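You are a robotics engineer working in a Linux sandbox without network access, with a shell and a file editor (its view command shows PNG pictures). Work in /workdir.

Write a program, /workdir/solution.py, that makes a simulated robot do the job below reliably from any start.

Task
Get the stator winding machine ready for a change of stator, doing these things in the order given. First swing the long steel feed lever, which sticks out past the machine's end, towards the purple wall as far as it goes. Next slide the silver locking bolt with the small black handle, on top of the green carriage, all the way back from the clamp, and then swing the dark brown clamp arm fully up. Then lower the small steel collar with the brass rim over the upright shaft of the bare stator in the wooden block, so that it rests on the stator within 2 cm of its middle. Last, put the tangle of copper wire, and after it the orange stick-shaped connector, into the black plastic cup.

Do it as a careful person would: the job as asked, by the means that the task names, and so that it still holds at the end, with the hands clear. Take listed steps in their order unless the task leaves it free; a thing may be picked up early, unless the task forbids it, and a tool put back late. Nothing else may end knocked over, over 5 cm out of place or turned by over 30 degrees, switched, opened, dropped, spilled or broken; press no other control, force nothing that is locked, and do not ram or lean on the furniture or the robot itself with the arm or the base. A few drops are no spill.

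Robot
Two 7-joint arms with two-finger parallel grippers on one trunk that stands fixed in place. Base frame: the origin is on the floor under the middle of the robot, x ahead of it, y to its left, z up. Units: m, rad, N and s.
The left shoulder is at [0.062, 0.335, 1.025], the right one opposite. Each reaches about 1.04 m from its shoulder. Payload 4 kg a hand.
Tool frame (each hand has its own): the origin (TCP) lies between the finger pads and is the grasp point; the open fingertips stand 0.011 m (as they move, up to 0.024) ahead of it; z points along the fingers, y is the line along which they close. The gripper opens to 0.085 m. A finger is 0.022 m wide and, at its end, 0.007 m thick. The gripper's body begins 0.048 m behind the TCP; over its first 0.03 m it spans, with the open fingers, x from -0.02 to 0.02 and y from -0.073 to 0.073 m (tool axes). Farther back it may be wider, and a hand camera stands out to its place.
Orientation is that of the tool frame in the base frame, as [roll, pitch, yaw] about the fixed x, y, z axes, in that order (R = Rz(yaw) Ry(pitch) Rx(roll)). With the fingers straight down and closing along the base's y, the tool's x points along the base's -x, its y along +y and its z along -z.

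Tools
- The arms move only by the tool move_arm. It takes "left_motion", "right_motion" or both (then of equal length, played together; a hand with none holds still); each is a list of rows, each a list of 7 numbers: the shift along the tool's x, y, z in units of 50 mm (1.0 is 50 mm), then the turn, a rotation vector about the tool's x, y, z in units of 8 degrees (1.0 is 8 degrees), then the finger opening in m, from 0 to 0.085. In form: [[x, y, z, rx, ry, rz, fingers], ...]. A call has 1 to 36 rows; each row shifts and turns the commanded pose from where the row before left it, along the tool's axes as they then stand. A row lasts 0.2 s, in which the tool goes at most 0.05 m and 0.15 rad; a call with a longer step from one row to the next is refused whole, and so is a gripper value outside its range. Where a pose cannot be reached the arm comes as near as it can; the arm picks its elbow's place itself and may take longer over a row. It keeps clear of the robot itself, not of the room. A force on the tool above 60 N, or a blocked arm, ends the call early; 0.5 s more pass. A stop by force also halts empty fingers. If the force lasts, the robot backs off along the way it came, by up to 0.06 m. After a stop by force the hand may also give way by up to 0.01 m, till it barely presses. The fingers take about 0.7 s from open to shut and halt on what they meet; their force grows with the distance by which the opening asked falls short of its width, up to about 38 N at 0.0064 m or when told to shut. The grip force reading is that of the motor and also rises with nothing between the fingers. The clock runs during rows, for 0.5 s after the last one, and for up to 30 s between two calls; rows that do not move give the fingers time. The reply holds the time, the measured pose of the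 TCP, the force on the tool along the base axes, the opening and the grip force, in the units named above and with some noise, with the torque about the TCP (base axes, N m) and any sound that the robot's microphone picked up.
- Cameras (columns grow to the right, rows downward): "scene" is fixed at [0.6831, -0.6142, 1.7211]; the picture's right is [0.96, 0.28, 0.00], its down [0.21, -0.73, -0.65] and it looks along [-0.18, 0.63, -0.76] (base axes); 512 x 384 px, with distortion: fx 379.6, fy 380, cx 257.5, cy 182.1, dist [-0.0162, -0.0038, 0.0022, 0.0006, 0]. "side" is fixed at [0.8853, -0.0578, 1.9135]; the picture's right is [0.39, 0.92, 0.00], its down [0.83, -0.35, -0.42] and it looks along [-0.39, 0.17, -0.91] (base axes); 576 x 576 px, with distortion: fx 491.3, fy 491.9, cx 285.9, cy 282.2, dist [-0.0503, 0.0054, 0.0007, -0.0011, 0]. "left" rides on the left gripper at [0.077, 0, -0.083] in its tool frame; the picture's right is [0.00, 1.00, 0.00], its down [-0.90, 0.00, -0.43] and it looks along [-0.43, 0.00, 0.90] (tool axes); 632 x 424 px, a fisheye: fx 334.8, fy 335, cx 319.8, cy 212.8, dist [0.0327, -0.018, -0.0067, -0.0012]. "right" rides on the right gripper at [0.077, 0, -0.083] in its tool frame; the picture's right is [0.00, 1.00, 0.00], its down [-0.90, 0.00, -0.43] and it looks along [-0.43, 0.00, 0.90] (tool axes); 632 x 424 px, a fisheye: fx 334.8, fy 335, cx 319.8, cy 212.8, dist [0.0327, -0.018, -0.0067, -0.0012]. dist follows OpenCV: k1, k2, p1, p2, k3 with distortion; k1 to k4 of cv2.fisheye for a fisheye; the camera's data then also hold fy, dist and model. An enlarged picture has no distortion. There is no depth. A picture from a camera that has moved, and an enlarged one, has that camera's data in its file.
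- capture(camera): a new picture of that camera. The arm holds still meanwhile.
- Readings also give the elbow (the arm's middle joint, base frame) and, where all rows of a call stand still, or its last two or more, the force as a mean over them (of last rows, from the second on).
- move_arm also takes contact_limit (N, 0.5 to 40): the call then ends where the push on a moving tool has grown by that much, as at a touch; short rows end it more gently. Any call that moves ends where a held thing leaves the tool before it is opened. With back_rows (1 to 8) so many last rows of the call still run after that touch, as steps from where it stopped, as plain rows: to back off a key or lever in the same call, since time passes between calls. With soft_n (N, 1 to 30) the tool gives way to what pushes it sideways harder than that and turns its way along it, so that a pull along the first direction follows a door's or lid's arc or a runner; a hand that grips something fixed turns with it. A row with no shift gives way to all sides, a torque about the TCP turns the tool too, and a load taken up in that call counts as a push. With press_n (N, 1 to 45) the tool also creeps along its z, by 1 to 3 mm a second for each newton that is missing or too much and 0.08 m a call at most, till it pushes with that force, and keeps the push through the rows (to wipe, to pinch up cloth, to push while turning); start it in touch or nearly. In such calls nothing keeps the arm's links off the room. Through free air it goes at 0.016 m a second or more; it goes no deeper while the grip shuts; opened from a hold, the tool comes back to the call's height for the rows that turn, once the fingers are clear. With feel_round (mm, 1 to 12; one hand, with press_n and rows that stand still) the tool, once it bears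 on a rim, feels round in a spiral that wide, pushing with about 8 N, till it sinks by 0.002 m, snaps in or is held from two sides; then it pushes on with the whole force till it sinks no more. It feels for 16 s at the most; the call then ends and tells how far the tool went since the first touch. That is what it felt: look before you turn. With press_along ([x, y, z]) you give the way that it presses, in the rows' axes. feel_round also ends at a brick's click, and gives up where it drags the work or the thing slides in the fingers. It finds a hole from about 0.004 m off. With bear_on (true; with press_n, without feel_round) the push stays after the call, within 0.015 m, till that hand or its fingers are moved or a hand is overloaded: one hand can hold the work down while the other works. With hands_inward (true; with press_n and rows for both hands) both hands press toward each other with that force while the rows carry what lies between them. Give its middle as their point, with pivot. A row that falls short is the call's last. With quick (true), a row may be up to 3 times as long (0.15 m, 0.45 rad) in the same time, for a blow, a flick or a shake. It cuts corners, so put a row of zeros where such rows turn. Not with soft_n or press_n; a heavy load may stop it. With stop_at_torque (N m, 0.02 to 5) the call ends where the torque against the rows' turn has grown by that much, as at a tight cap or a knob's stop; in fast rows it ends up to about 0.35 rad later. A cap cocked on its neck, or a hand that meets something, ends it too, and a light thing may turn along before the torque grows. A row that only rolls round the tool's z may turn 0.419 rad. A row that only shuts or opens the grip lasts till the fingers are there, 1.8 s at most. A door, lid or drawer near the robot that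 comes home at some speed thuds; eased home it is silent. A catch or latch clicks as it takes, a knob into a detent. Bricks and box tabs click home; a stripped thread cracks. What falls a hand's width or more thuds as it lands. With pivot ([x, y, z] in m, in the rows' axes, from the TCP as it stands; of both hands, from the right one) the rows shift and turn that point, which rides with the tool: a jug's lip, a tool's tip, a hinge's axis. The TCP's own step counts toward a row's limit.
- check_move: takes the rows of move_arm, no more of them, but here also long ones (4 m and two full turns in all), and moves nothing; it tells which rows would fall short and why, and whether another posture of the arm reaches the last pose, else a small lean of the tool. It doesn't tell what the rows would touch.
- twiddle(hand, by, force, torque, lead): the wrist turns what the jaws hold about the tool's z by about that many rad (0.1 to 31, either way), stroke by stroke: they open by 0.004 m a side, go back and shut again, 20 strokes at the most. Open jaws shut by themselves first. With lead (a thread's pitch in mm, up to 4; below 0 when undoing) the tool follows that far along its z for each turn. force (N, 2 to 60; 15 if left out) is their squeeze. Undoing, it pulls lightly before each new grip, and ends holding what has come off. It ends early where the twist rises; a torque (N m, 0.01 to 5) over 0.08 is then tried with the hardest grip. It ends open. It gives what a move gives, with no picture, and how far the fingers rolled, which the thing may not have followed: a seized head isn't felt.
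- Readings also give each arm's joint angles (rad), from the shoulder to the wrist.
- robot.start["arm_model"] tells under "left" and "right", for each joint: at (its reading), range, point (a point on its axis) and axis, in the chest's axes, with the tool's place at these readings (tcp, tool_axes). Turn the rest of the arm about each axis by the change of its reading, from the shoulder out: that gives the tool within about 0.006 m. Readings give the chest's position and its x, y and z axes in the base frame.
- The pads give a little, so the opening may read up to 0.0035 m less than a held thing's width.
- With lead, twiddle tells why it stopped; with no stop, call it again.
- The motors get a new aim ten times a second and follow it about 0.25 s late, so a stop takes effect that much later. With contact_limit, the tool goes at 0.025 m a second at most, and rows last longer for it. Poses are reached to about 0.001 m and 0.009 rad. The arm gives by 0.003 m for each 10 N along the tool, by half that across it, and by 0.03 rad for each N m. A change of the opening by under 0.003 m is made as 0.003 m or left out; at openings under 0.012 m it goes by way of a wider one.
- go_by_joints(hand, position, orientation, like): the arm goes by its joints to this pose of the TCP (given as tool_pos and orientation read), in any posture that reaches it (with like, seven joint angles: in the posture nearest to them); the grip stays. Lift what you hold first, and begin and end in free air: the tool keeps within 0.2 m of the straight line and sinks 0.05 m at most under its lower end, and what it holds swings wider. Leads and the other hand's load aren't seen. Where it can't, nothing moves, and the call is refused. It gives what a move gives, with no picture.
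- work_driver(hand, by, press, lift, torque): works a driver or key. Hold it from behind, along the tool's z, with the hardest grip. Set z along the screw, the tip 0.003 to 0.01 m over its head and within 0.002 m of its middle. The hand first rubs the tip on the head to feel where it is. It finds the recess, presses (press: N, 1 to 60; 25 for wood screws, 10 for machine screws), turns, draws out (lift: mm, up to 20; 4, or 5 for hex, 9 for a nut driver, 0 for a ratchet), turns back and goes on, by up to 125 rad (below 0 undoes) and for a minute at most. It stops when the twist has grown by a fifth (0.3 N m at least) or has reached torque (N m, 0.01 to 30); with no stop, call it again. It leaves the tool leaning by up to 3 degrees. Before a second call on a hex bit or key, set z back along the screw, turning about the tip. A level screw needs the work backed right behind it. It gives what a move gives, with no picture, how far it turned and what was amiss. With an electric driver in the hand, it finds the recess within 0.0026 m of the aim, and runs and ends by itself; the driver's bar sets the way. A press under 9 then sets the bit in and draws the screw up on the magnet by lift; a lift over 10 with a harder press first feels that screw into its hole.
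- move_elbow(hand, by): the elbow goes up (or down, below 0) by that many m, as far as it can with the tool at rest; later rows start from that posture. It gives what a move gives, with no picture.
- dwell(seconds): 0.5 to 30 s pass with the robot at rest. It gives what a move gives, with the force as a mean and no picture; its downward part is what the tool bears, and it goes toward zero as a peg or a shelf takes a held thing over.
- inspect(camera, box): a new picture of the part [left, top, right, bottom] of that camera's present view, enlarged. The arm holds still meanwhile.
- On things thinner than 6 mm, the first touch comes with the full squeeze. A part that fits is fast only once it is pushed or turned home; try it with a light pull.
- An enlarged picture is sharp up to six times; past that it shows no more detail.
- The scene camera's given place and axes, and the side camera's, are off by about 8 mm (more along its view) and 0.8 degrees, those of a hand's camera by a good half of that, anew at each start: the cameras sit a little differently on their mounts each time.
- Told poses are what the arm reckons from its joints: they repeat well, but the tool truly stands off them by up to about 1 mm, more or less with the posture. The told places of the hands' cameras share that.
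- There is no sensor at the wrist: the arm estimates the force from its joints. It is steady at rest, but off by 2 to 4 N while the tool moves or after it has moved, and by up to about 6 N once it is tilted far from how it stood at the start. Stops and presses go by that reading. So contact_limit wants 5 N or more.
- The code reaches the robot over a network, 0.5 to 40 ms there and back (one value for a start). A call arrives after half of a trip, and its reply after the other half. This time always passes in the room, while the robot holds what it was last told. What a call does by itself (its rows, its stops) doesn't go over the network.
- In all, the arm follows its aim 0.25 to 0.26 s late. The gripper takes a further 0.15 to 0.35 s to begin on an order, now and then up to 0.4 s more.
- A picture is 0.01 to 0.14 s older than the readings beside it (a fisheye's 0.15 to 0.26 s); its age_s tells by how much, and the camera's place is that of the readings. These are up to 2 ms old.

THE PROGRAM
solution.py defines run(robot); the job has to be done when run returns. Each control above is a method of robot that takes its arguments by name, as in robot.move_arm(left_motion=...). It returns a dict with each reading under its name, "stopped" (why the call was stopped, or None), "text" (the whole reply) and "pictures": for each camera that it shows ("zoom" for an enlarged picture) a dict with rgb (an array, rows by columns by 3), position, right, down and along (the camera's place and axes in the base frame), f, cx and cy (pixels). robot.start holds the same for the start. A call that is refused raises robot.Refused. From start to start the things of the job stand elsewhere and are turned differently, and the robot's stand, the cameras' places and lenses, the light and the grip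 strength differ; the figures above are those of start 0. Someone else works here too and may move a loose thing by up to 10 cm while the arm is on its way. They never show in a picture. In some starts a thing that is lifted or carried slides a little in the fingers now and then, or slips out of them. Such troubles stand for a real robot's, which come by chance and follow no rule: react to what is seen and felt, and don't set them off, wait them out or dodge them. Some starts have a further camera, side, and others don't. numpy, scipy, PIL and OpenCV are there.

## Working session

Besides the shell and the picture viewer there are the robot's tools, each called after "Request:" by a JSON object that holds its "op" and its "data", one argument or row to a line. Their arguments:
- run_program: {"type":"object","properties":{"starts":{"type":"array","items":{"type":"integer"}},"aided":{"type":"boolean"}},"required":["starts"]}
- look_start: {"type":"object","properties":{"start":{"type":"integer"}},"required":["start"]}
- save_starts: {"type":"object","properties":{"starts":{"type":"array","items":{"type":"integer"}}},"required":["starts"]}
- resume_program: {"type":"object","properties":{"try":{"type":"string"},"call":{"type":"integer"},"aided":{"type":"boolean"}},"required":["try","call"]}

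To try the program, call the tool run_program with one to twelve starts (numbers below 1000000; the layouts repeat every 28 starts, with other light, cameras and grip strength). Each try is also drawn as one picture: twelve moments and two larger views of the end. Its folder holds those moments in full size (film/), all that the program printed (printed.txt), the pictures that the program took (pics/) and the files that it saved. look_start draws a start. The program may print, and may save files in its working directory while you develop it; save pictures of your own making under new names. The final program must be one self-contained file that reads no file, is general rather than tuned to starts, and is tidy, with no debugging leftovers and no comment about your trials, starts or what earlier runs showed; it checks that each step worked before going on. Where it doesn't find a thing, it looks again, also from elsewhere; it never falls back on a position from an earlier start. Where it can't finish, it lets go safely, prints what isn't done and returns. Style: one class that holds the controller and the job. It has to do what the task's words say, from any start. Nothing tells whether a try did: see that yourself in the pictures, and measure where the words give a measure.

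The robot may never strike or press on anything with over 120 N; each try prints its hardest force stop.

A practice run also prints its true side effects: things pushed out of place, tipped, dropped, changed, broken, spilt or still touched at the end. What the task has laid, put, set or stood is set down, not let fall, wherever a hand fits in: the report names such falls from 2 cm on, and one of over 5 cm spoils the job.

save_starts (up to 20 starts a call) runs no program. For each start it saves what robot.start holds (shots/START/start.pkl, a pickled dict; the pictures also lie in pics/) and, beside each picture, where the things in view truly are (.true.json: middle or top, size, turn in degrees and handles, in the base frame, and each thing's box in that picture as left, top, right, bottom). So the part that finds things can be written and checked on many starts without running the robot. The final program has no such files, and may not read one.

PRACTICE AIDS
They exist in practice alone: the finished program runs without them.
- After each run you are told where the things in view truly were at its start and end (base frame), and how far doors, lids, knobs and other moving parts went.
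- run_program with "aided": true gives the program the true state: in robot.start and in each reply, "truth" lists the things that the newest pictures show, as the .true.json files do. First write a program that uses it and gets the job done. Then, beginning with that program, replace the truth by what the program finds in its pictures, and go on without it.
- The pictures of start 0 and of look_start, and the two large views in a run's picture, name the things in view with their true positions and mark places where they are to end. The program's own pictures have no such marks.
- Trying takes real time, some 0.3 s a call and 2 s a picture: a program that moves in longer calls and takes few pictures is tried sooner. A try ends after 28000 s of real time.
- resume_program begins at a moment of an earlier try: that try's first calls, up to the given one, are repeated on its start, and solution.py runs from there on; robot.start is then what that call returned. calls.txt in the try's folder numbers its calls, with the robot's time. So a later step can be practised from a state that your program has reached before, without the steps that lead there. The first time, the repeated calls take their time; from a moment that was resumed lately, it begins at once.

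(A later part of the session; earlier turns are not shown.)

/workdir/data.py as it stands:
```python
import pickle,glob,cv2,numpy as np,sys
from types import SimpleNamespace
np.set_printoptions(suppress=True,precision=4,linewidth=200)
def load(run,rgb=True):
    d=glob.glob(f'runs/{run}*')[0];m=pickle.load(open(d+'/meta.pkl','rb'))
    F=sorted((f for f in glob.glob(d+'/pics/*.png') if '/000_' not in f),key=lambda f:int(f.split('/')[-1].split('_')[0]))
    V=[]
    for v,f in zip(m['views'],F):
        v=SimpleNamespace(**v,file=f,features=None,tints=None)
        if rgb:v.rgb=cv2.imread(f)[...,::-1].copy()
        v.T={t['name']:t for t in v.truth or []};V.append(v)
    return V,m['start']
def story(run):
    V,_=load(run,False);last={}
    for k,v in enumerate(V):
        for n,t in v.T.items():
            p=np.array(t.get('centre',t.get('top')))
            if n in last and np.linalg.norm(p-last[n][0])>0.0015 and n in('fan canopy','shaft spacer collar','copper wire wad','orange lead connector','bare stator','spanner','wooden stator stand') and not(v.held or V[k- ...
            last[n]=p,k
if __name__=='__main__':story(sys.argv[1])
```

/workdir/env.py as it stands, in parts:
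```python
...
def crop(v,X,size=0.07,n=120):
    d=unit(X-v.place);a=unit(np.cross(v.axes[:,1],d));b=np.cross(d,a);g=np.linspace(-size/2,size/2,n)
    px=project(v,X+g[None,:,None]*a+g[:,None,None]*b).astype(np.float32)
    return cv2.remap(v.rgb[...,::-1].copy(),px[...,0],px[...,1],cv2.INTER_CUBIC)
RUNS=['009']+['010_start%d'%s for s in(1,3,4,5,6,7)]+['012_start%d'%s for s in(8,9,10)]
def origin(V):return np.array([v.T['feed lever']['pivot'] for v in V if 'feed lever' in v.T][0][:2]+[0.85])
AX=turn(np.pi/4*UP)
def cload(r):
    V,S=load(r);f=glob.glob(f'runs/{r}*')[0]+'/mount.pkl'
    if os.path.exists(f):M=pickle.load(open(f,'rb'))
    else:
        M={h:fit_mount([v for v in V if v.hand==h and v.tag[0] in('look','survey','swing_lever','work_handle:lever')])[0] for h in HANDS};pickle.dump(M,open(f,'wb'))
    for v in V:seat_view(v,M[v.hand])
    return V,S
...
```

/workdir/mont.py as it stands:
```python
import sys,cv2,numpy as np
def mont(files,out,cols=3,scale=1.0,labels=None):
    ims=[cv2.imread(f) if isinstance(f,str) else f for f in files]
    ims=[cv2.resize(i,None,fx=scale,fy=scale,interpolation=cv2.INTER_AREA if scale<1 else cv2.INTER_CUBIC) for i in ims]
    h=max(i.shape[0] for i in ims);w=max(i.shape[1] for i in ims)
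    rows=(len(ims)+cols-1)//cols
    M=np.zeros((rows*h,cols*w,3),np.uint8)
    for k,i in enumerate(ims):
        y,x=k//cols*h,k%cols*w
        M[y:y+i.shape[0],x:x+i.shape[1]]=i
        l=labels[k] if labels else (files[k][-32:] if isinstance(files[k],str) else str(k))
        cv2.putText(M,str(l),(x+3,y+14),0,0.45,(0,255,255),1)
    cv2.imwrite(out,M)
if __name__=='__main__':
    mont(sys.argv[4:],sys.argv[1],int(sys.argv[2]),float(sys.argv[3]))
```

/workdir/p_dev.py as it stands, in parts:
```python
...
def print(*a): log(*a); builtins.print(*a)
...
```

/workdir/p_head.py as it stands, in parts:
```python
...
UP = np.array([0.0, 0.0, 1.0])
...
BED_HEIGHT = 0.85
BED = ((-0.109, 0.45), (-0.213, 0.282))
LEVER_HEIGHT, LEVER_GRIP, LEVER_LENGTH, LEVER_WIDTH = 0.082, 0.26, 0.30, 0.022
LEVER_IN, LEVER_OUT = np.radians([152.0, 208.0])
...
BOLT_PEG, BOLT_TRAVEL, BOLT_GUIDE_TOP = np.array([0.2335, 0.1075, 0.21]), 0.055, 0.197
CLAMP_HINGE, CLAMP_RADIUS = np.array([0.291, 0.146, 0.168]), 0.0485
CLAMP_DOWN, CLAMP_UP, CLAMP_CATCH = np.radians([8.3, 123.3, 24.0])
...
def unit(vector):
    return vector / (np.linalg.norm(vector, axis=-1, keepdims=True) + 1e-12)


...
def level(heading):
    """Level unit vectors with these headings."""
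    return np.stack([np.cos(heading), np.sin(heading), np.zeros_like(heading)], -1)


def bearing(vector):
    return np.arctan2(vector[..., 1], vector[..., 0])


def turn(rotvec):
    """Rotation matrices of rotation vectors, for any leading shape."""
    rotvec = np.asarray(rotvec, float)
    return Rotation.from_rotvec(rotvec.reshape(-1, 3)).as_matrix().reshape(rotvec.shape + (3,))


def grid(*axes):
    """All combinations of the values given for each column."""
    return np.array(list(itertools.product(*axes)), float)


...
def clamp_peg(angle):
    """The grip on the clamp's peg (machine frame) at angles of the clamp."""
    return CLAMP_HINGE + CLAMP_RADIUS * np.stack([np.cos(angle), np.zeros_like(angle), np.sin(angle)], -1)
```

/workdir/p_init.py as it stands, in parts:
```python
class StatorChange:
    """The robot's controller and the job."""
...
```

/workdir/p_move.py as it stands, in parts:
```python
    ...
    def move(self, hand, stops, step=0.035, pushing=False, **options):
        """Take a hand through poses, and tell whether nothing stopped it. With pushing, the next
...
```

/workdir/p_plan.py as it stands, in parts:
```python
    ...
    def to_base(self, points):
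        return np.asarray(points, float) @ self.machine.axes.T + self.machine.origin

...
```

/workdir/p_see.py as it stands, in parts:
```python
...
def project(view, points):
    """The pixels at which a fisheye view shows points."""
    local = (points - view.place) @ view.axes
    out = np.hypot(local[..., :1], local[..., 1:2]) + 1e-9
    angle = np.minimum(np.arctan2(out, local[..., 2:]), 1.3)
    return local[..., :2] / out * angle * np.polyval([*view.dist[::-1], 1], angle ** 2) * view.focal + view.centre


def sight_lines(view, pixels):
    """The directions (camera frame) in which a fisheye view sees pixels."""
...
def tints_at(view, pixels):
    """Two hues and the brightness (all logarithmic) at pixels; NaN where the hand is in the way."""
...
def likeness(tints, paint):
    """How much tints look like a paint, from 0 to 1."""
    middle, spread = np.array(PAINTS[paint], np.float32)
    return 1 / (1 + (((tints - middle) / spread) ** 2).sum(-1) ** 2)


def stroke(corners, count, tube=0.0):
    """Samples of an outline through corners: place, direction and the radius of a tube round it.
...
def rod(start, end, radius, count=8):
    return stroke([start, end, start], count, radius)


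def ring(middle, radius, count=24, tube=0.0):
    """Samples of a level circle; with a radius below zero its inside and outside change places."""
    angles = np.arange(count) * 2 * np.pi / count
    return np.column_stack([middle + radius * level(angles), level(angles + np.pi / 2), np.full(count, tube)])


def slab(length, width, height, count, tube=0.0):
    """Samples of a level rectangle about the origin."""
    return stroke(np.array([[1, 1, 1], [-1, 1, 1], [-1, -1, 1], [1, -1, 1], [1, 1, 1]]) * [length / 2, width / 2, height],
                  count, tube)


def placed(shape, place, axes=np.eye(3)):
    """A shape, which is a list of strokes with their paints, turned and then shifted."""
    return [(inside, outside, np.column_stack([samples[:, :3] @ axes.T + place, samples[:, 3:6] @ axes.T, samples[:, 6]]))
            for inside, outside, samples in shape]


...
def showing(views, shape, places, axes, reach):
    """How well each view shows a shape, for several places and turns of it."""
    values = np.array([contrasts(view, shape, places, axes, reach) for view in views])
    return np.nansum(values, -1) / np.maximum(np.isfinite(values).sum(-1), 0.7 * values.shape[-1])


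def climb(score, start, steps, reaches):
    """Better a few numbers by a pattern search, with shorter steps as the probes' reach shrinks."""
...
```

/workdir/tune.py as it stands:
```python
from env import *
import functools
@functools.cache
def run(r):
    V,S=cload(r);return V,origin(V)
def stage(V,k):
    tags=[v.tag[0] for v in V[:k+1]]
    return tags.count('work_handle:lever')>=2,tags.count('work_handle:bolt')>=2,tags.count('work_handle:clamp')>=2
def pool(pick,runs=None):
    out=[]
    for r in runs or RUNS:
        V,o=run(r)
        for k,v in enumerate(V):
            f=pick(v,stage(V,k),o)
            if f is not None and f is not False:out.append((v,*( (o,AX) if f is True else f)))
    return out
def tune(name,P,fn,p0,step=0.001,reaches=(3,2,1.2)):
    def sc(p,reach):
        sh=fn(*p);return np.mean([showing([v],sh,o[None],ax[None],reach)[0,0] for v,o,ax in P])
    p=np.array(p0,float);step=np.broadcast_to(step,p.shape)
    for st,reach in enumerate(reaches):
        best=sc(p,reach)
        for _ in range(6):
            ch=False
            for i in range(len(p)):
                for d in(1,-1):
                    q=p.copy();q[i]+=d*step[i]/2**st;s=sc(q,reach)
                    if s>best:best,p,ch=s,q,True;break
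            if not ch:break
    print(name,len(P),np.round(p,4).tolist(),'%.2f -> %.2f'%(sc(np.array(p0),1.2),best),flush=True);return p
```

View /workdir/v/a.png

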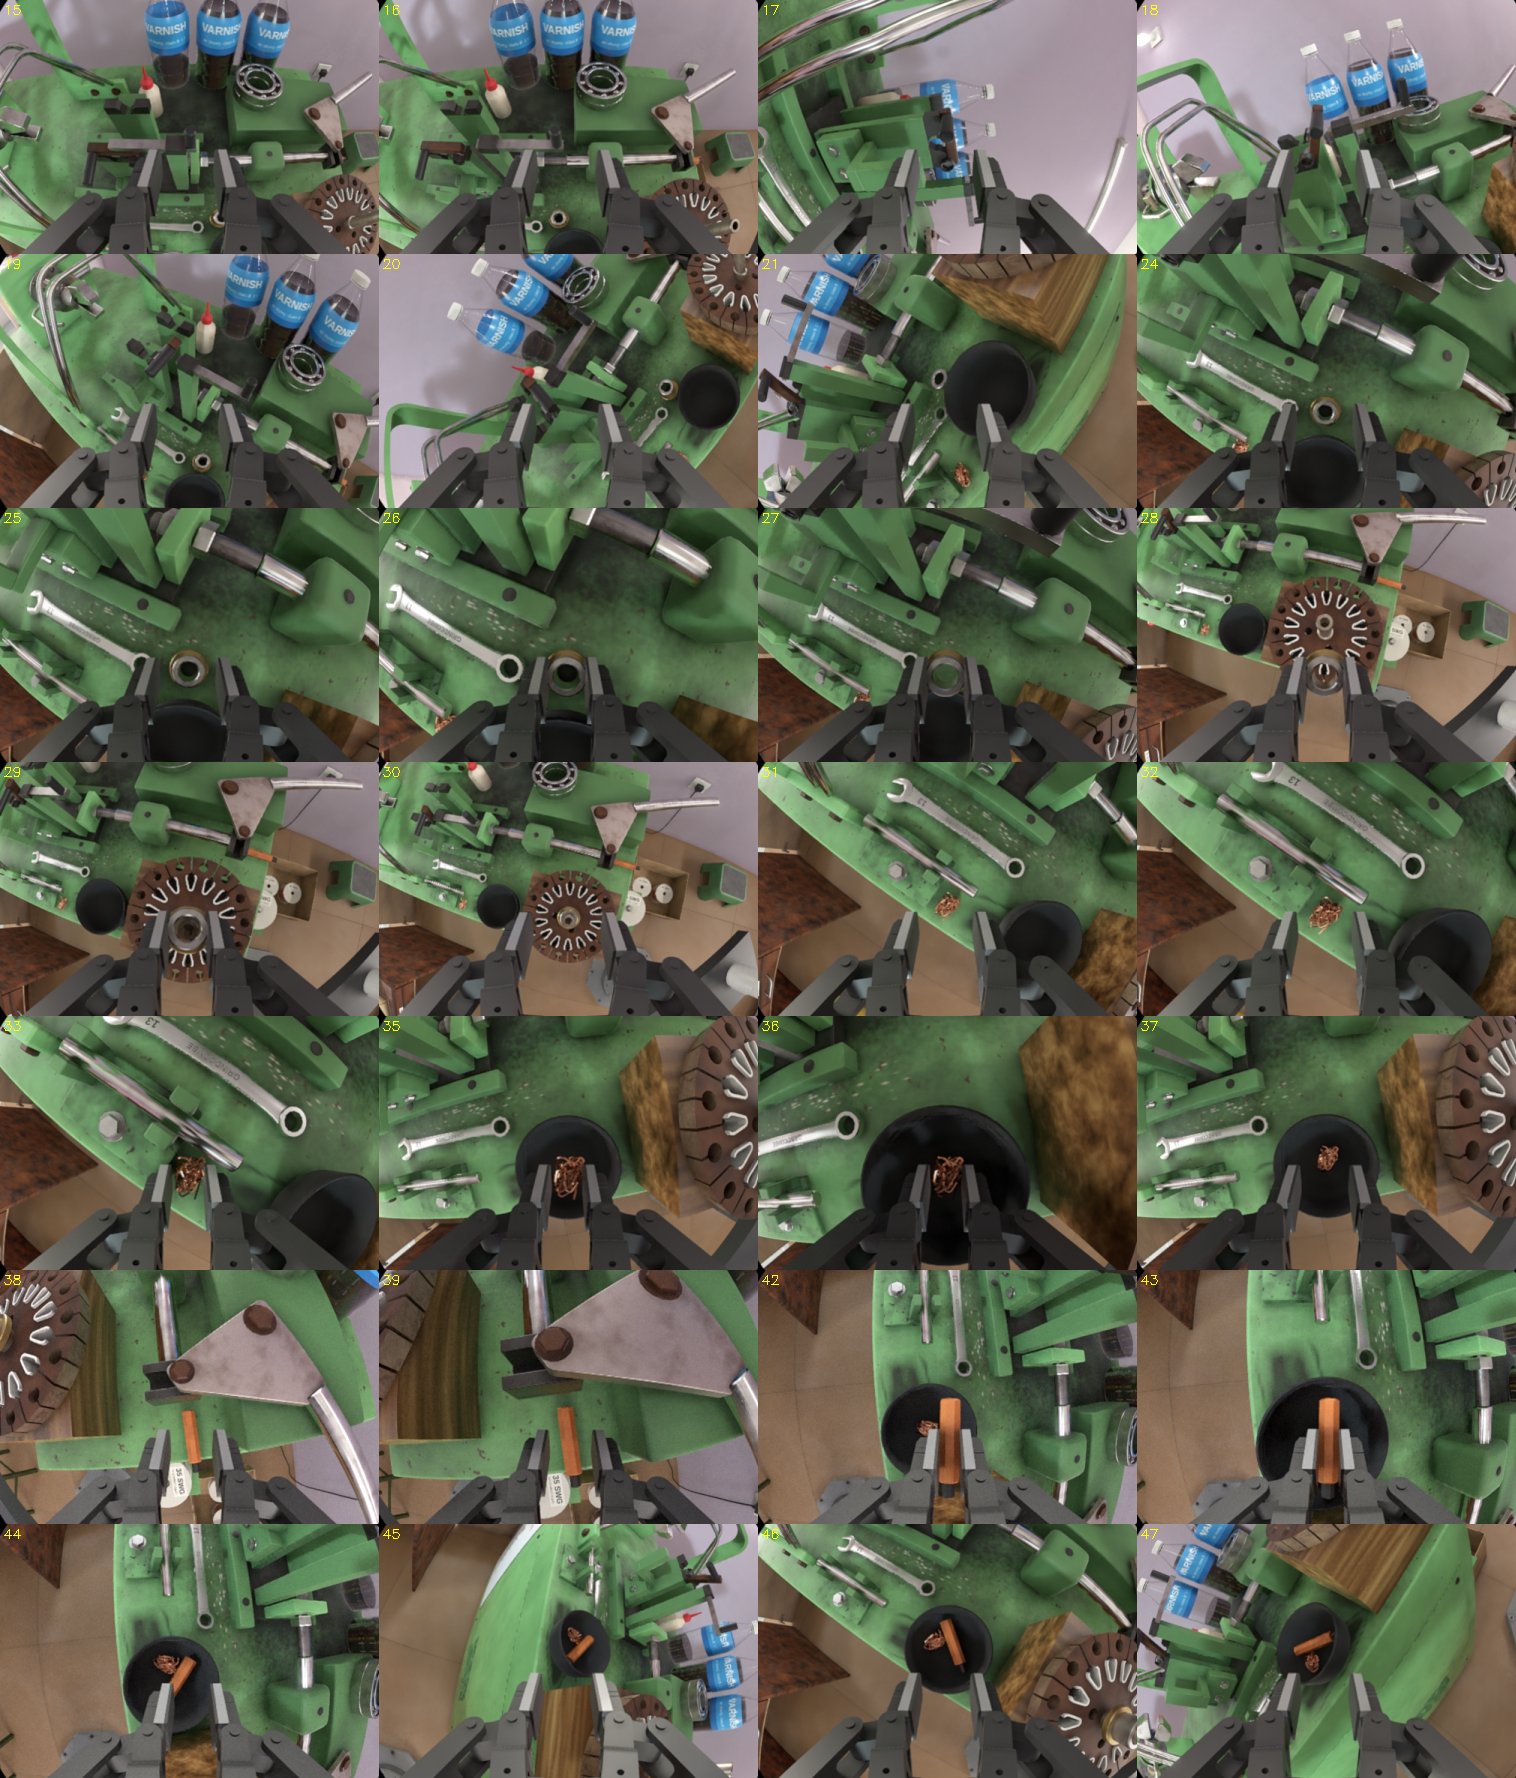

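```bash
cd /workdir && cat >> p_see.py <<'E'


def lever_shape(angle):
    plate = np.column_stack([[(-0.0723, 0.021), (0.0058, -0.0243), (0.0485, 0.066), (0.031, 0.079), (-0.0615, 0.047)],
                             np.full(5, 0.0835)])
    bar = np.outer([0.09, 0.29], level(LEVER_IN)) + LEVER_HEIGHT * UP
    return placed([(None, "green", np.vstack([stroke(plate[:3], 10), stroke(plate[3:], 10)])),
                   ("brown", None, np.vstack([ring([0, 0, 0.086], 0.0135, 16), ring([0.0355, 0.066, 0.086], 0.0085, 12)])),
                   (None, None, rod(*bar, 0.0105, 16))], 0, turn((angle - LEVER_IN) * UP))


def bed_shape():
    """The parts of the machine that don't move."""
    (front, _), (back, side) = BED
    screws = ((0.2408, 0.133, 0.024), (0.3305, 0.133, 0.024), (0.2405, 0.017, 0.024), (0.1085, 0.075, 0.08))
    return [("green", None, stroke([(0.4, side, 0), (front, side, 0), (front, back, 0)], 10)),
            (None, "green", np.vstack([rod((0.137, 0.075, 0.057), (0.165, 0.075, 0.057), 0.01, 6),
                                       rod((0.245, 0.2265, 0.033), (0.372, 0.2265, 0.033), 0.0042, 12),
                                       ring([0.32, 0.254, 0.011], 0.009, 10),
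                                       *[ring(screw, 0.0033, 10) for screw in screws]]))]


def bolt_shape(slide):
    peg = BOLT_PEG - [slide, 0, 0]
    return [(None, None, np.vstack([rod(peg - 0.017 * UP, peg + 0.006 * UP, 0.005),
                                    rod(peg + [0, 0, -0.024], peg + [0.08, 0, -0.024], 0.0055)])),
            ("black", None, rod(peg - 0.017 * UP, peg + 0.006 * UP, 0.0045))]


def clamp_shape(angle):
    knob = clamp_peg(angle)
    peg = rod(knob - [0, 0.028, 0], knob + [0, 0.009, 0], 0.0055)
    hinge = np.array([CLAMP_HINGE[0], 0.1085, CLAMP_HINGE[2]])
    return [(None, None, peg), ("black", None, peg), (None, "green", rod(hinge, hinge + knob - CLAMP_HINGE, 0.005))]
E
cat > p_find.py <<'E'

    # ----- Finding -----

    def set_machine(self, x, y, heading):
        self.machine.origin, self.machine.axes = np.array([x, y, BED_HEIGHT]), turn(heading * UP)

    def guess_machine(self, views):
        """Place the machine roughly, by its green outline; tells how much of the green that explains."""
        pixels = grid(np.arange(10, 630, 14), np.arange(10, 420, 14))
        votes = np.hstack([likeness(tints_at(view, pixels[None])[0], "green") - 0.4 for view in views])
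        rays = np.vstack([sight_lines(view, pixels) @ view.axes.T for view in views])
        eyes = np.repeat([view.place for view in views], len(pixels), 0)
        eyes, rays, votes = (array[np.isfinite(votes)] for array in (eyes, rays, votes))
        body = np.array([(BED[0][0], 1.2), BED[1], (-BED_HEIGHT, 0.0)]).T

        def score(options, _=None):
            axes = turn(options[:, 2:] * UP)
            starts = (eyes - (options * [1, 1, 0] + BED_HEIGHT * UP)[:, None]) @ axes
            cuts = (body[:, None, None] - starts) / (rays @ axes)
            return (np.maximum(cuts.min(0).max(-1), 0) < cuts.max(0).min(-1)) @ votes

        options = grid(np.arange(0.3, 1.1, 0.15), np.arange(-0.6, 0.7, 0.15), np.radians(np.arange(-90, 91, 15)))
        options = np.array([climb(score, start, (0.08, 0.08, 0.15), range(5))
                            for start in options[np.argsort(-score(options))[:4]]])
        self.set_machine(*options[np.argmax(score(options))])
        return score(options).max() / (np.maximum(votes, 0).sum() + 50)

    def fit_machine(self, views, shape, span):
        """Place the machine so that a shape (machine frame) fits the views; tells how well it does."""
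        def score(options, reach):
            return showing(views, shape, options * [1, 1, 0] + BED_HEIGHT * UP,
                           turn(options[:, 2:] * UP), reach).mean(0)

        steps = np.array([0.008, 0.008, 0.025])
        options = [*self.machine.origin[:2], bearing(self.machine.axes[:, 0])] + grid(*[range(-span, span + 1)] * 3) * steps
        best = climb(score, options[np.argmax(score(options, 10))], steps / 2, (6, 3, 2, 1.2, 1.2))
        self.set_machine(*best)
        return score(best[None], 1.2)[0]

    def read_part(self, views, shape_at, settings):
        """The setting at which a moving part of the machine shows best, and how well it shows."""
        scores = [showing(views, shape_at(setting), self.machine.origin[None], self.machine.axes[None], 3).mean()
                  for setting in settings]
        return settings[np.argmax(scores)], max(scores)
E
cat > job.py <<'E'
import os
exec(''.join(open(p+'.py').read() for p in ['p_head','p_see','p_init','p_plan','p_move','p_find']))
from data import *
from mont import mont
import env
from env import RUNS,origin,AX,crop,orth,cload
def log(*a):pass
def blank():
    J=StatorChange.__new__(StatorChange);J.machine=SimpleNamespace(lever=LEVER_IN,bolt=0.0,clamp=CLAMP_DOWN);J.things={};J.held=None;return J
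def draw(v,shape,place,axes,X=None,size=0.1,n=240):
    X=place if X is None else X
    im=crop(v,X,size,n);d=unit(X-v.place);a=unit(np.cross(v.axes[:,1],d));b=np.cross(d,a)
    for _,_,s in placed(shape,place,axes):
        P=s[:,:3]+s[:,6:]*unit(np.cross(s[:,:3]-v.place,s[:,3:6]));r=P-v.place;r=r*(np.linalg.norm(X-v.place)/(r@d))[:,None]
        for p in np.stack([r@a,r@b],1)/size*(n-1)+(n-1)/2:cv2.circle(im,tuple(np.round(p*16).astype(int).tolist()),12,(0,255,255),-1,cv2.LINE_AA,4)
    return im
E
cat > t21.py <<'E'
from job import *
import time
rng=np.random.default_rng(0)
for r in RUNS:
    V,S=cload(r);o=origin(V);J=blank();t=time.time()
    J.set_machine(*(np.r_[o[:2],np.pi/4]+rng.uniform(-1,1,3)*[0.018,0.018,0.04]))
    q=J.fit_machine(V[:10],bed_shape()+lever_shape(LEVER_IN),3)
    e=lambda:np.r_[(J.machine.origin-o)[:2]@AX[:2,:2]*1000,np.degrees(bearing(J.machine.axes[:,0]))-45].round(2)
    print(r,e(),round(q,2),round(time.time()-t,1),end=' ')
    A=np.radians(np.arange(145,215,0.5));f=lambda x,k=1:'%.1f/%.2f'%(x[0]*k,x[1]);D=180/np.pi
    print('lever',f(J.read_part(V[:10],lever_shape,A),D),*[f(J.read_part([v],lever_shape,A),D) for v in V[10:13]],end=' ')
    B=np.arange(-0.004,0.064,0.001);C=np.radians(np.arange(0,136,2))
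    print('bolt',*[f(J.read_part(W,bolt_shape,B),1000) for W in(V[13:15],V[15:16],V[16:17],V[19:21])],end=' ')
    print('clamp',*[f(J.read_part(W,clamp_shape,C),D) for W in(V[13:15],V[15:17],V[17:18],V[18:19],V[19:21])])
    q=J.fit_machine(V[13:16],bed_shape()+lever_shape(LEVER_OUT+0.01)+bolt_shape(0)+clamp_shape(CLAMP_DOWN),0);print('   refit',e(),(J.to_base(BOLT_PEG)-o)@AX-BOLT_PEG,round(q,2))
E
python3 t21.py
```

```text
009 [-0.61  0.2  -0.09] 0.5 1.0 lever 152.0/0.68 152.0/0.73 152.5/0.69 152.0/0.22 bolt -4.0/0.00 0.0/0.49 57.0/0.45 55.0/0.47 clamp 0.0/0.00 6.0/0.40 8.0/0.23 122.0/0.21 6.0/0.21
   refit [-1.14  0.73 -0.27] [-0.0006 -0.0004  0.    ] 0.27
010_start1 [ 0.09  1.37 -0.17] 0.5 0.9 lever 152.0/0.68 152.0/0.73 152.0/0.72 152.5/0.22 bolt -4.0/0.00 14.0/0.45 58.0/0.40 57.0/0.43 clamp 0.0/0.00 6.0/0.38 10.0/0.27 126.0/0.25 124.0/0.42
   refit [ 0.09  1.01 -0.03] [0.0001 0.0009 0.    ] 0.23
010_start3 [ 0.07 -1.12  0.11] 0.48 1.0 lever 152.0/0.66 152.5/0.50 152.5/0.60 152.0/0.22 bolt -4.0/0.00 0.0/0.49 56.0/0.45 54.0/0.49 clamp 0.0/0.00 8.0/0.45 10.0/0.32 122.0/0.30 122.0/0.43
   refit [ 0.07 -0.76 -0.07] [ 0.0002 -0.001   0.    ] 0.23
010_start4 [0.02 0.5  0.  ] 0.52 1.3 lever 152.0/0.70 152.5/0.73 152.5/0.73 152.5/0.20 bolt -4.0/0.00 1.0/0.44 57.0/0.38 54.0/0.32 clamp 0.0/0.00 10.0/0.37 10.0/0.24 124.0/0.25 122.0/0.38
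   refit [0.2  0.68 0.  ] [0.0002 0.0007 0.    ] 0.24
010_start5 [0.23 0.42 0.02] 0.51 1.0 lever 152.0/0.68 152.5/0.66 152.5/0.70 152.5/0.23 bolt -4.0/0.00 -1.0/0.52 55.0/0.48 55.0/0.53 clamp 0.0/0.00 10.0/0.45 10.0/0.29 122.0/0.30 122.0/0.46
   refit [ 0.41  0.6  -0.02] [0.0004 0.0005 0.    ] 0.25
010_start6 [-1.31 -0.35  0.1 ] 0.5 1.0 lever 152.0/0.69 151.5/0.64 152.0/0.63 152.0/0.23 bolt -4.0/0.00 0.0/0.44 56.0/0.40 55.0/0.47 clamp 0.0/0.00 10.0/0.35 8.0/0.26 12.0/0.26 8.0/0.18
   refit [-0.96  0.   -0.08] [-0.0008 -0.0003  0.    ] 0.23
010_start7 [ 0.36  1.36 -0.1 ] 0.49 0.9 lever 152.0/0.68 152.0/0.68 152.0/0.70 152.5/0.22 bolt -4.0/0.00 0.0/0.42 56.0/0.39 55.0/0.46 clamp 0.0/0.00 8.0/0.33 8.0/0.26 14.0/0.24 8.0/0.21
   refit [0.89 2.25 0.26] [0.0004 0.0033 0.    ] 0.23
012_start8 [ 0.44 -0.59  0.  ] 0.57 1.7 lever 152.0/0.72 152.0/0.21 208.5/0.19 209.0/0.63 bolt 2.0/0.39 0.0/0.46 55.0/0.40 56.0/0.49 clamp 8.0/0.36 10.0/0.37 10.0/0.25 122.0/0.27 122.0/0.33
   refit [ 0.26 -0.76  0.  ] [ 0.0003 -0.0008  0.    ] 0.37
012_start9 [ 0.15 -0.42  0.13] 0.56 1.7 lever 152.0/0.73 152.5/0.21 208.0/0.20 208.5/0.61 bolt 0.0/0.44 0.0/0.46 55.0/0.42 55.0/0.48 clamp 10.0/0.40 10.0/0.38 10.0/0.28 122.0/0.26 122.0/0.40
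   refit [-0.02 -0.6  -0.  ] [-0.     -0.0006  0.    ] 0.37
012_start10 [-1.42  0.26 -0.07] 0.55 1.9 lever 152.0/0.68 152.5/0.23 208.5/0.20 208.0/0.60 bolt 0.0/0.48 0.0/0.51 55.0/0.48 55.0/0.54 clamp 10.0/0.40 10.0/0.45 10.0/0.29 6.0/0.33 8.0/0.38
   refit [-1.07  0.26 -0.03] [-0.001   0.0002  0.    ] 0.38
```

```bash
cd /workdir && cat > t22.py <<'E'
from job import *
I=[];L=[]
for r in RUNS:
    V,S=cload(r);o=origin(V);J=blank();J.set_machine(*o[:2],np.pi/4)
    C=np.radians(np.arange(0,136,2));B=np.arange(-0.004,0.064,0.001)
    print(r,end=' ')
    for k,v in enumerate(V):
        if v.hand=='left' and (v.tag[0].startswith('work_handle') or v.tag[1]=='run') and k<27 and 'shaft clamp' in v.T:
            a,q=J.read_part([v],clamp_shape,C);b,p=J.read_part([v],bolt_shape,B)
            print('| %d %d:%d/%.2f %d:%d/%.2f'%(k,np.degrees(CLAMP_DOWN)+v.T['shaft clamp']['now']*(57.3 if abs(v.T['shaft clamp']['now'])<3 else 1),np.degrees(a),q,1000*v.T['clamp locking bolt']['now'],b*1000,p),end=' ')
            if r in('009','010_start6','012_start8'):I.append(draw(v,clamp_shape(a)+bolt_shape(b),o,AX,J.to_base([0.27,0.11,0.19]),0.2));L.append(f'{r} {k}')
    print()
print(v.T.get('shaft clamp'))
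mont(I,'v/a.png',6,1,L)
E
python3 t22.py
```

```text
009 | 0 8:118/0.30 55:52/0.44 | 15 8:4/0.39 55:0/0.48 | 16 8:4/0.39 0:56/0.45 | 17 8:8/0.22 0:55/0.27 | 18 8:122/0.22 0:55/0.56 | 19 8:82/0.19 0:55/0.50 | 20 8:6/0.41 0:55/0.45 | 26 8:6/0.43 0:55/0.21 
010_start1 | 0 8:29/0.25 55:35/0.43 | 15 8:6/0.37 55:1/0.44 | 16 8:8/0.43 0:57/0.43 | 17 8:10/0.27 0:55/0.43 | 18 123:126/0.25 0:55/0.49 | 19 123:124/0.50 0:56/0.45 | 20 123:124/0.36 0:55/0.41 | 24 123:132/0.17 0:55/0.72 | 25 123:0/0.00 0:-4/0.00 | 26 123:132/0.01 0:56/0.70 
010_start3 | 0 8:82/0.36 55:0/0.39 | 15 8:8/0.41 55:0/0.49 | 16 8:8/0.47 0:55/0.44 | 17 8:10/0.31 0:55/0.31 | 18 123:122/0.29 0:54/0.59 | 19 123:122/0.47 0:54/0.56 | 20 123:122/0.38 0:55/0.44 | 24 123:132/0.18 0:53/0.71 | 25 123:0/0.00 0:-4/0.00 | 26 123:0/0.00 0:53/0.69 
010_start4 | 0 8:116/0.30 55:39/0.36 | 15 8:8/0.33 55:1/0.45 | 16 8:10/0.41 0:56/0.40 | 17 8:10/0.24 0:55/0.34 | 18 123:124/0.25 0:55/0.48 | 19 123:122/0.39 0:63/0.41 | 20 123:122/0.40 0:52/0.28 | 24 123:124/0.44 0:55/0.69 | 25 123:0/0.00 0:56/0.07 | 26 123:124/0.38 0:55/0.66 
010_start5 | 0 8:82/0.30 55:-4/0.37 | 15 8:12/0.46 55:-1/0.53 | 16 8:10/0.46 0:54/0.47 | 17 8:10/0.29 0:56/0.24 | 18 123:122/0.32 0:55/0.55 | 19 123:122/0.49 0:55/0.61 | 20 123:122/0.43 0:54/0.46 | 24 123:124/0.47 0:53/0.75 | 25 123:0/0.00 0:52/0.13 | 26 123:122/0.44 0:53/0.72 
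010_start6 | 0 8:119/0.26 55:23/0.34 | 15 8:6/0.33 55:1/0.45 | 16 8:6/0.36 0:56/0.40 | 17 8:8/0.26 0:56/0.37 | 18 8:6/0.25 0:56/0.56 | 19 8:4/0.35 0:57/0.43 | 20 8:112/0.19 0:55/0.55 | 24 8:8/0.33 0:55/0.63 | 25 8:4/0.14 0:55/0.63 | 26 8:6/0.40 0:55/0.58 
010_start7 | 0 8:118/0.29 55:53/0.35 | 15 8:10/0.35 55:0/0.42 | 16 8:10/0.34 0:55/0.39 | 17 8:8/0.26 0:55/0.29 | 18 8:12/0.26 0:55/0.60 | 19 8:12/0.37 0:55/0.38 | 20 8:112/0.22 0:54/0.51 | 24 8:8/0.36 0:55/0.64 | 25 8:0/0.00 0:33/0.05 | 26 8:8/0.37 0:54/0.61 
012_start8 | 13 8:10/0.33 55:2/0.41 | 14 8:10/0.38 55:0/0.41 | 15 8:10/0.35 55:0/0.46 | 16 8:10/0.39 0:55/0.42 | 17 8:10/0.26 0:55/0.28 | 18 123:122/0.30 0:54/0.56 | 19 123:122/0.31 0:55/0.46 | 20 123:122/0.33 0:55/0.56 | 21 123:122/0.32 0:55/0.47 | 22 123:0/0.00 0:-4/0.00 | 23 123:122/0.22 0:55/0.55 
012_start9 | 13 8:10/0.35 55:0/0.44 | 14 8:10/0.47 55:0/0.44 | 15 8:8/0.39 55:0/0.45 | 16 8:10/0.40 0:55/0.41 | 17 8:10/0.29 0:55/0.26 | 18 123:124/0.25 0:55/0.57 | 19 123:122/0.36 0:55/0.44 | 20 123:122/0.44 0:55/0.54 | 21 123:124/0.36 0:55/0.52 | 22 123:0/0.00 0:-4/0.00 | 23 123:134/0.16 0:55/0.59 
012_start10 | 13 8:8/0.37 55:1/0.49 | 14 8:6/0.45 55:2/0.48 | 15 8:6/0.38 55:1/0.51 | 16 8:8/0.47 0:55/0.49 | 17 8:10/0.29 0:56/0.35 | 18 8:8/0.34 0:56/0.70 | 19 8:8/0.42 0:56/0.46 | 20 8:8/0.37 0:56/0.61 | 21 8:0/0.00 0:41/0.01 | 22 8:0/0.00 0:55/0.46 | 23 8:118/0.15 0:55/0.39 
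{'name': 'shaft clamp', 'centre': [0.9, 0.194, 1.025], 'handles': [[0.897, 0.219, 1.025]], 'moves': 'turns', 'axis': [0.71, -0.71, 0.0], 'pivot': [0.882, 0.166, 1.018], 'now': -0.0, 'shut_open': [0.0, 115.0]}
```

View /workdir/v/a.png

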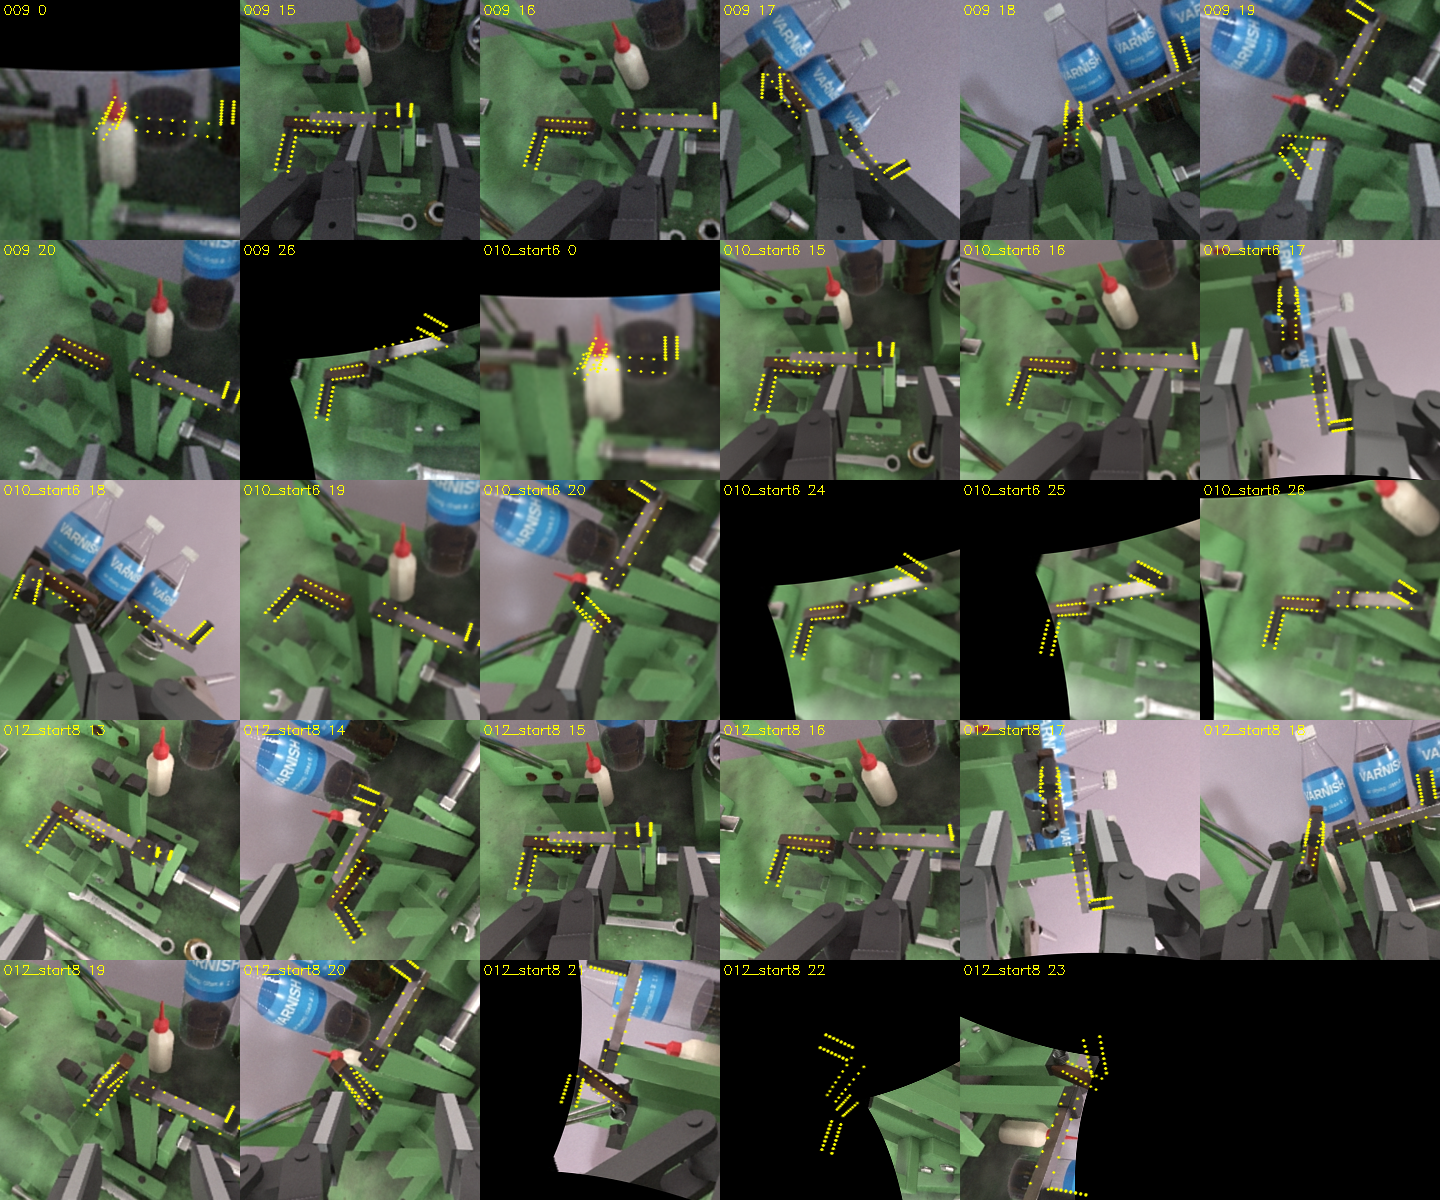

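```bash
cd /workdir && cat > t23.py <<'E'
from job import *
KEY={'stator':'wooden stator stand','cup':'fan canopy','collar':'shaft spacer collar','wire':'copper wire wad','connector':'orange lead connector'}
def true_of(v,name):
    T=v.T
    if name=='cup' and 'fan canopy' not in T:return None
    if KEY[name] not in T:return None
    t=T[KEY[name]];p=np.array(t['centre'])
    if name in('stator','cup'):p[2]=0.85
    return p,np.radians(t['yaw']+(90 if name=='connector' else 0))
if __name__=='__main__':
  I=[];L=[]
  for r in RUNS[4:]:
    V,S=cload(r)
    for name,size in(('collar',0.06),('wire',0.06),('connector',0.09)):
        W=[v for v in V if v.tag[0]=='take:'+name]
        for v in W[:2]:
            t=true_of(v,name)
            if t:I.append(crop(v,t[0],size,230));L.append(f'{r} {np.degrees(t[1]):.0f}')
  mont(I,'v/a.png',6,1,L)
  print([V[2].T.get(k) for k in KEY.values()])
E
python3 t23.py
```

```text
[{'name': 'wooden stator stand', 'centre': [0.612, 0.033, 0.9], 'size': [0.16, 0.12, 0.1], 'yaw': 45.0, 'tilt': 0, 'foot_top_z': [0.85, 0.95]}, {'name': 'fan canopy', 'centre': [0.701, 0.157, 0.87], 'size': [0.095, 0.09, 0.04], 'yaw': -45.0, 'tilt': 0, 'foot_top_z': [0.85, 0.89]}, {'name': 'shaft spacer collar', 'centre': [0.751, 0.082, 0.865], 'size': [0.034, 0.034, 0.03], 'yaw': -24.0, 'tilt': 0, 'foot_top_z': [0.85, 0.88]}, {'name': 'copper wire wad', 'centre': [0.754, 0.245, 0.855], 'size': [0.032, 0.022, 0.011], 'yaw': -45.0, 'tilt': 0, 'foot_top_z': [0.85, 0.861]}, {'name': 'orange lead connector', 'centre': [0.644, -0.132, 0.856], 'size': [0.014, 0.014, 0.066], 'yaw': -45.0, 'tilt': 90, 'foot_top_z': [0.847, 0.866]}]
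```

View /workdir/v/a.png

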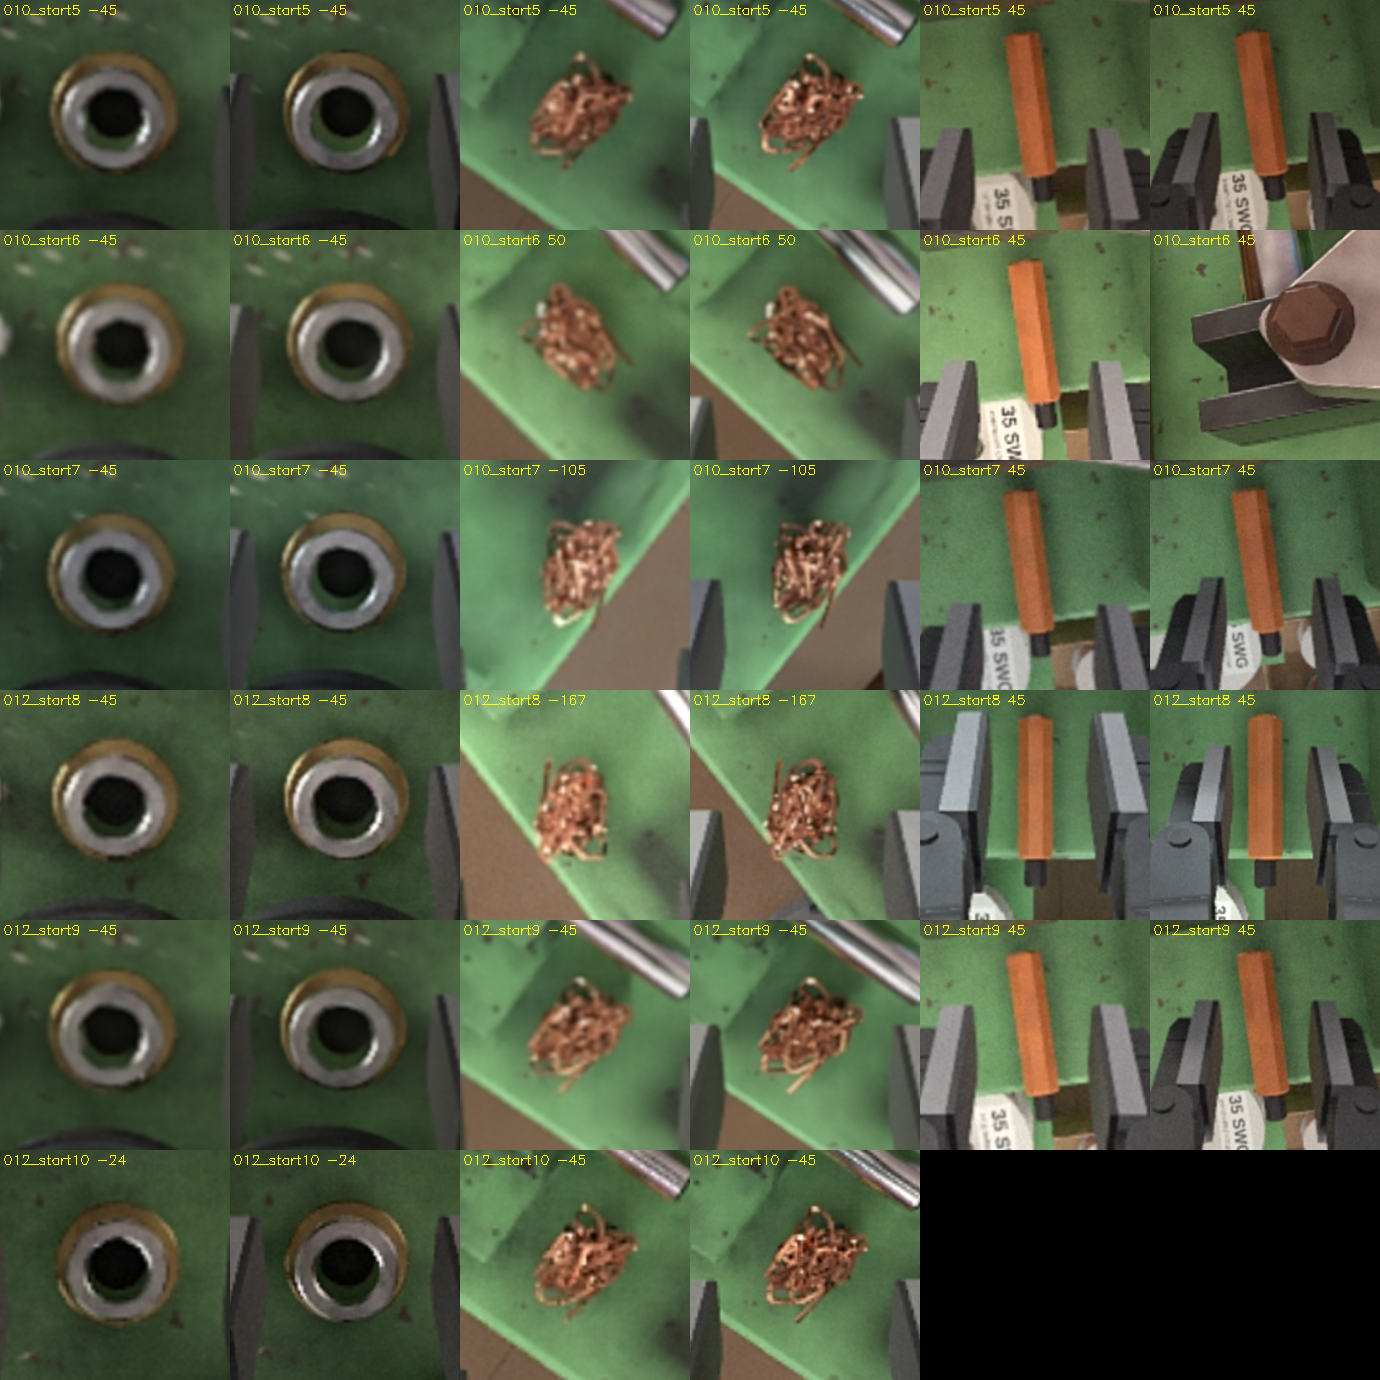

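```bash
cd /workdir && cat > t24.py <<'E'
from tune import *
from t23 import true_of
def oval(a,b,h,n=24):
    t=np.linspace(0,2*np.pi,n+1);return stroke(level(t)*[a,b,0]+h*UP,1)
def P_(name,tags,maxd=0.45):
    def pick(v,st,o):
        t=true_of(v,name)
        if t is None or not any(v.tag[0].startswith(g) for g in tags) or v.held==name:return None
        if name in('wire','connector','collar') and t[0][2]>0.87:return None
        if name in('wire','connector') and v.tag[1]=='run' :return None
        px=project(v,t[0])
        if not(40<px[0]<590 and 30<px[1]<330) or np.linalg.norm(t[0]-v.place)>maxd:return None
        return t[0],turn(t[1]*UP)
    return pool(pick)[::2]
P=P_('collar',['look','take:collar'])
for pa in [('brass',None),(None,'green'),(None,None)]:tune('collar rim %s'%(pa,),P,lambda r,h:[(*pa,ring([0,0,h],r))],[0.017,-0.01])
for pa in [('white',None),(None,None)]:
    tune('collar top %s'%(pa,),P,lambda r,h:[(*pa,ring([0,0,h],r))],[0.0125,0.015])
    tune('collar bore %s'%(pa,),P,lambda r,h:[(*pa,ring([0,0,h],-r))],[0.008,0.015])
tune('collar bore black',P,lambda r,h:[('black',None,ring([0,0,h],r))],[0.008,0.015])
P=P_('wire',['look','take:wire'])
for pa in [('copper',None),(None,'green'),('brown',None)]:tune('wire %s'%(pa,),P,lambda a,b,h,x,y,t:placed([(*pa,oval(a,b,h))],[x,y,0],turn(t*UP)),[0.015,0.011,0,0,0,0],[.001]*5+[0.1])
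P=P_('connector',['look','take:conn'])
for pa in [('orange',None)]:
    tune('conn sides',P,lambda r,h:[(*pa,rod([-0.02,0,h],[0.03,0,h],r))],[0.0065,0])
    tune('conn ends',P,lambda a,b:[(*pa,np.vstack([stroke([[a,-.005,0],[a,.005,0]],3),stroke([[b,.005,0],[b,-.005,0]],3)]))],[0.033,-0.021])
    tune('conn tip',P,lambda r,a:[('black',None,rod([a-0.008,0,0],[a,0,0],r,4))],[0.004,-0.023])
P=P_('cup',['look','take','put','fit'])
for pa in [('black',None),(None,'green')]:
    tune('cup rim %s'%(pa,),P,lambda a,b,h,x,y:placed([(*pa,oval(a,b,h))],[x,y,0]),[0.046,0.045,0.04,0,0])
    tune('cup foot %s'%(pa,),P,lambda r,h:[(*pa,ring([0,0,h],r))],[0.038,0.0])
P=P_('stator',['look','fit'])
for pa in [('brown',None),(None,None)]:tune('stator rim %s'%(pa,),P,lambda r,h:[(*pa,ring([0,0,h],r))],[0.076,0.118])
tune('liner out',P,lambda r,h:[('white',None,ring([0,0,h],r,50))],[0.048,0.12])
tune('liner in',P,lambda r,h:[('white',None,ring([0,0,h],-r,50))],[0.033,0.12])
tune('shaft top',P,lambda r,h:[(None,None,ring([0,0,h],r))],[0.0075,0.204])
tune('shaft bore',P,lambda r,h:[(None,None,ring([0,0,h],r))],[0.004,0.204])
tune('shaft',P,lambda r:[(None,'brown',rod([0,0,.14],[0,0,.2],r))],[0.0075])
for pa in [(None,'green'),(None,None)]:
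    tune('stand top %s'%(pa,),P,lambda a,b,h:[(*pa,slab(a,b,h,8))],[0.16,0.12,0.1])
    tune('stand foot %s'%(pa,),P,lambda a,b,h:[(*pa,slab(a,b,h,8))],[0.16,0.12,0.0])
E
time python3 t24.py
```

```text
collar rim ('brass', None) 61 [0.017, -0.0088] 0.31 -> 0.32
collar rim (None, 'green') 61 [0.0178, -0.0098] 0.30 -> 0.35
collar rim (None, None) 61 [0.0173, -0.008] 0.52 -> 0.52
collar top ('white', None) 61 [0.012, 0.0142] 0.49 -> 0.52
collar bore ('white', None) 61 [0.0075, 0.0142] 0.48 -> 0.53
collar top (None, None) 61 [0.0128, 0.0142] 0.57 -> 0.58
collar bore (None, None) 61 [0.007, 0.0142] 0.60 -> 0.68
collar bore black 61 [0.008, 0.0145] 0.13 -> 0.13
wire ('copper', None) 34 [0.0122, 0.0082, 0.0023, 0.0015, -0.0008, -0.45] 0.16 -> 0.55
wire (None, 'green') 34 [0.0148, 0.0095, 0.0015, 0.0015, -0.0008, -0.35] 0.36 -> 0.52
wire ('brown', None) 34 [0.0125, 0.0085, 0.002, 0.0015, -0.0008, -0.45] 0.12 -> 0.37
conn sides 46 [0.006, 0.0005] 0.48 -> 0.55
conn ends 46 [0.0325, -0.0225] 0.39 -> 0.47
conn tip 46 [0.0032, -0.0255] 0.09 -> 0.13
cup rim ('black', None) 104 [0.0462, 0.0468, 0.0402, 0.0005, 0.0] 0.28 -> 0.40
cup foot ('black', None) 104 [0.0422, 0.0048] 0.04 -> 0.07
cup rim (None, 'green') 104 [0.0468, 0.0472, 0.0395, 0.0005, 0.0] 0.18 -> 0.33
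cup foot (None, 'green') 104 [0.043, 0.0065] 0.03 -> 0.09
stator rim ('brown', None) 67 [0.0758, 0.117] 0.25 -> 0.27
stator rim (None, None) 67 [0.076, 0.1175] 0.44 -> 0.44
liner out 67 [0.0538, 0.1202] 0.02 -> 0.21
liner in 67 [0.0348, 0.12] 0.09 -> 0.25
shaft top 67 [0.0075, 0.2035] 0.32 -> 0.32
shaft bore 67 [0.004, 0.2037] 0.43 -> 0.43
shaft 67 [0.0075] 0.19 -> 0.19
stand top (None, 'green') 67 [0.161, 0.1202, 0.1] 0.16 -> 0.16
stand foot (None, 'green') 67 [0.1625, 0.12, 0.0008] 0.11 -> 0.12
stand top (None, None) 67 [0.1605, 0.1195, 0.1003] 0.42 -> 0.42
stand foot (None, None) 67 [0.161, 0.1215, 0.0005] 0.34 -> 0.34
real	0m54.571s
user	0m46.919s
sys	0m7.839s
```

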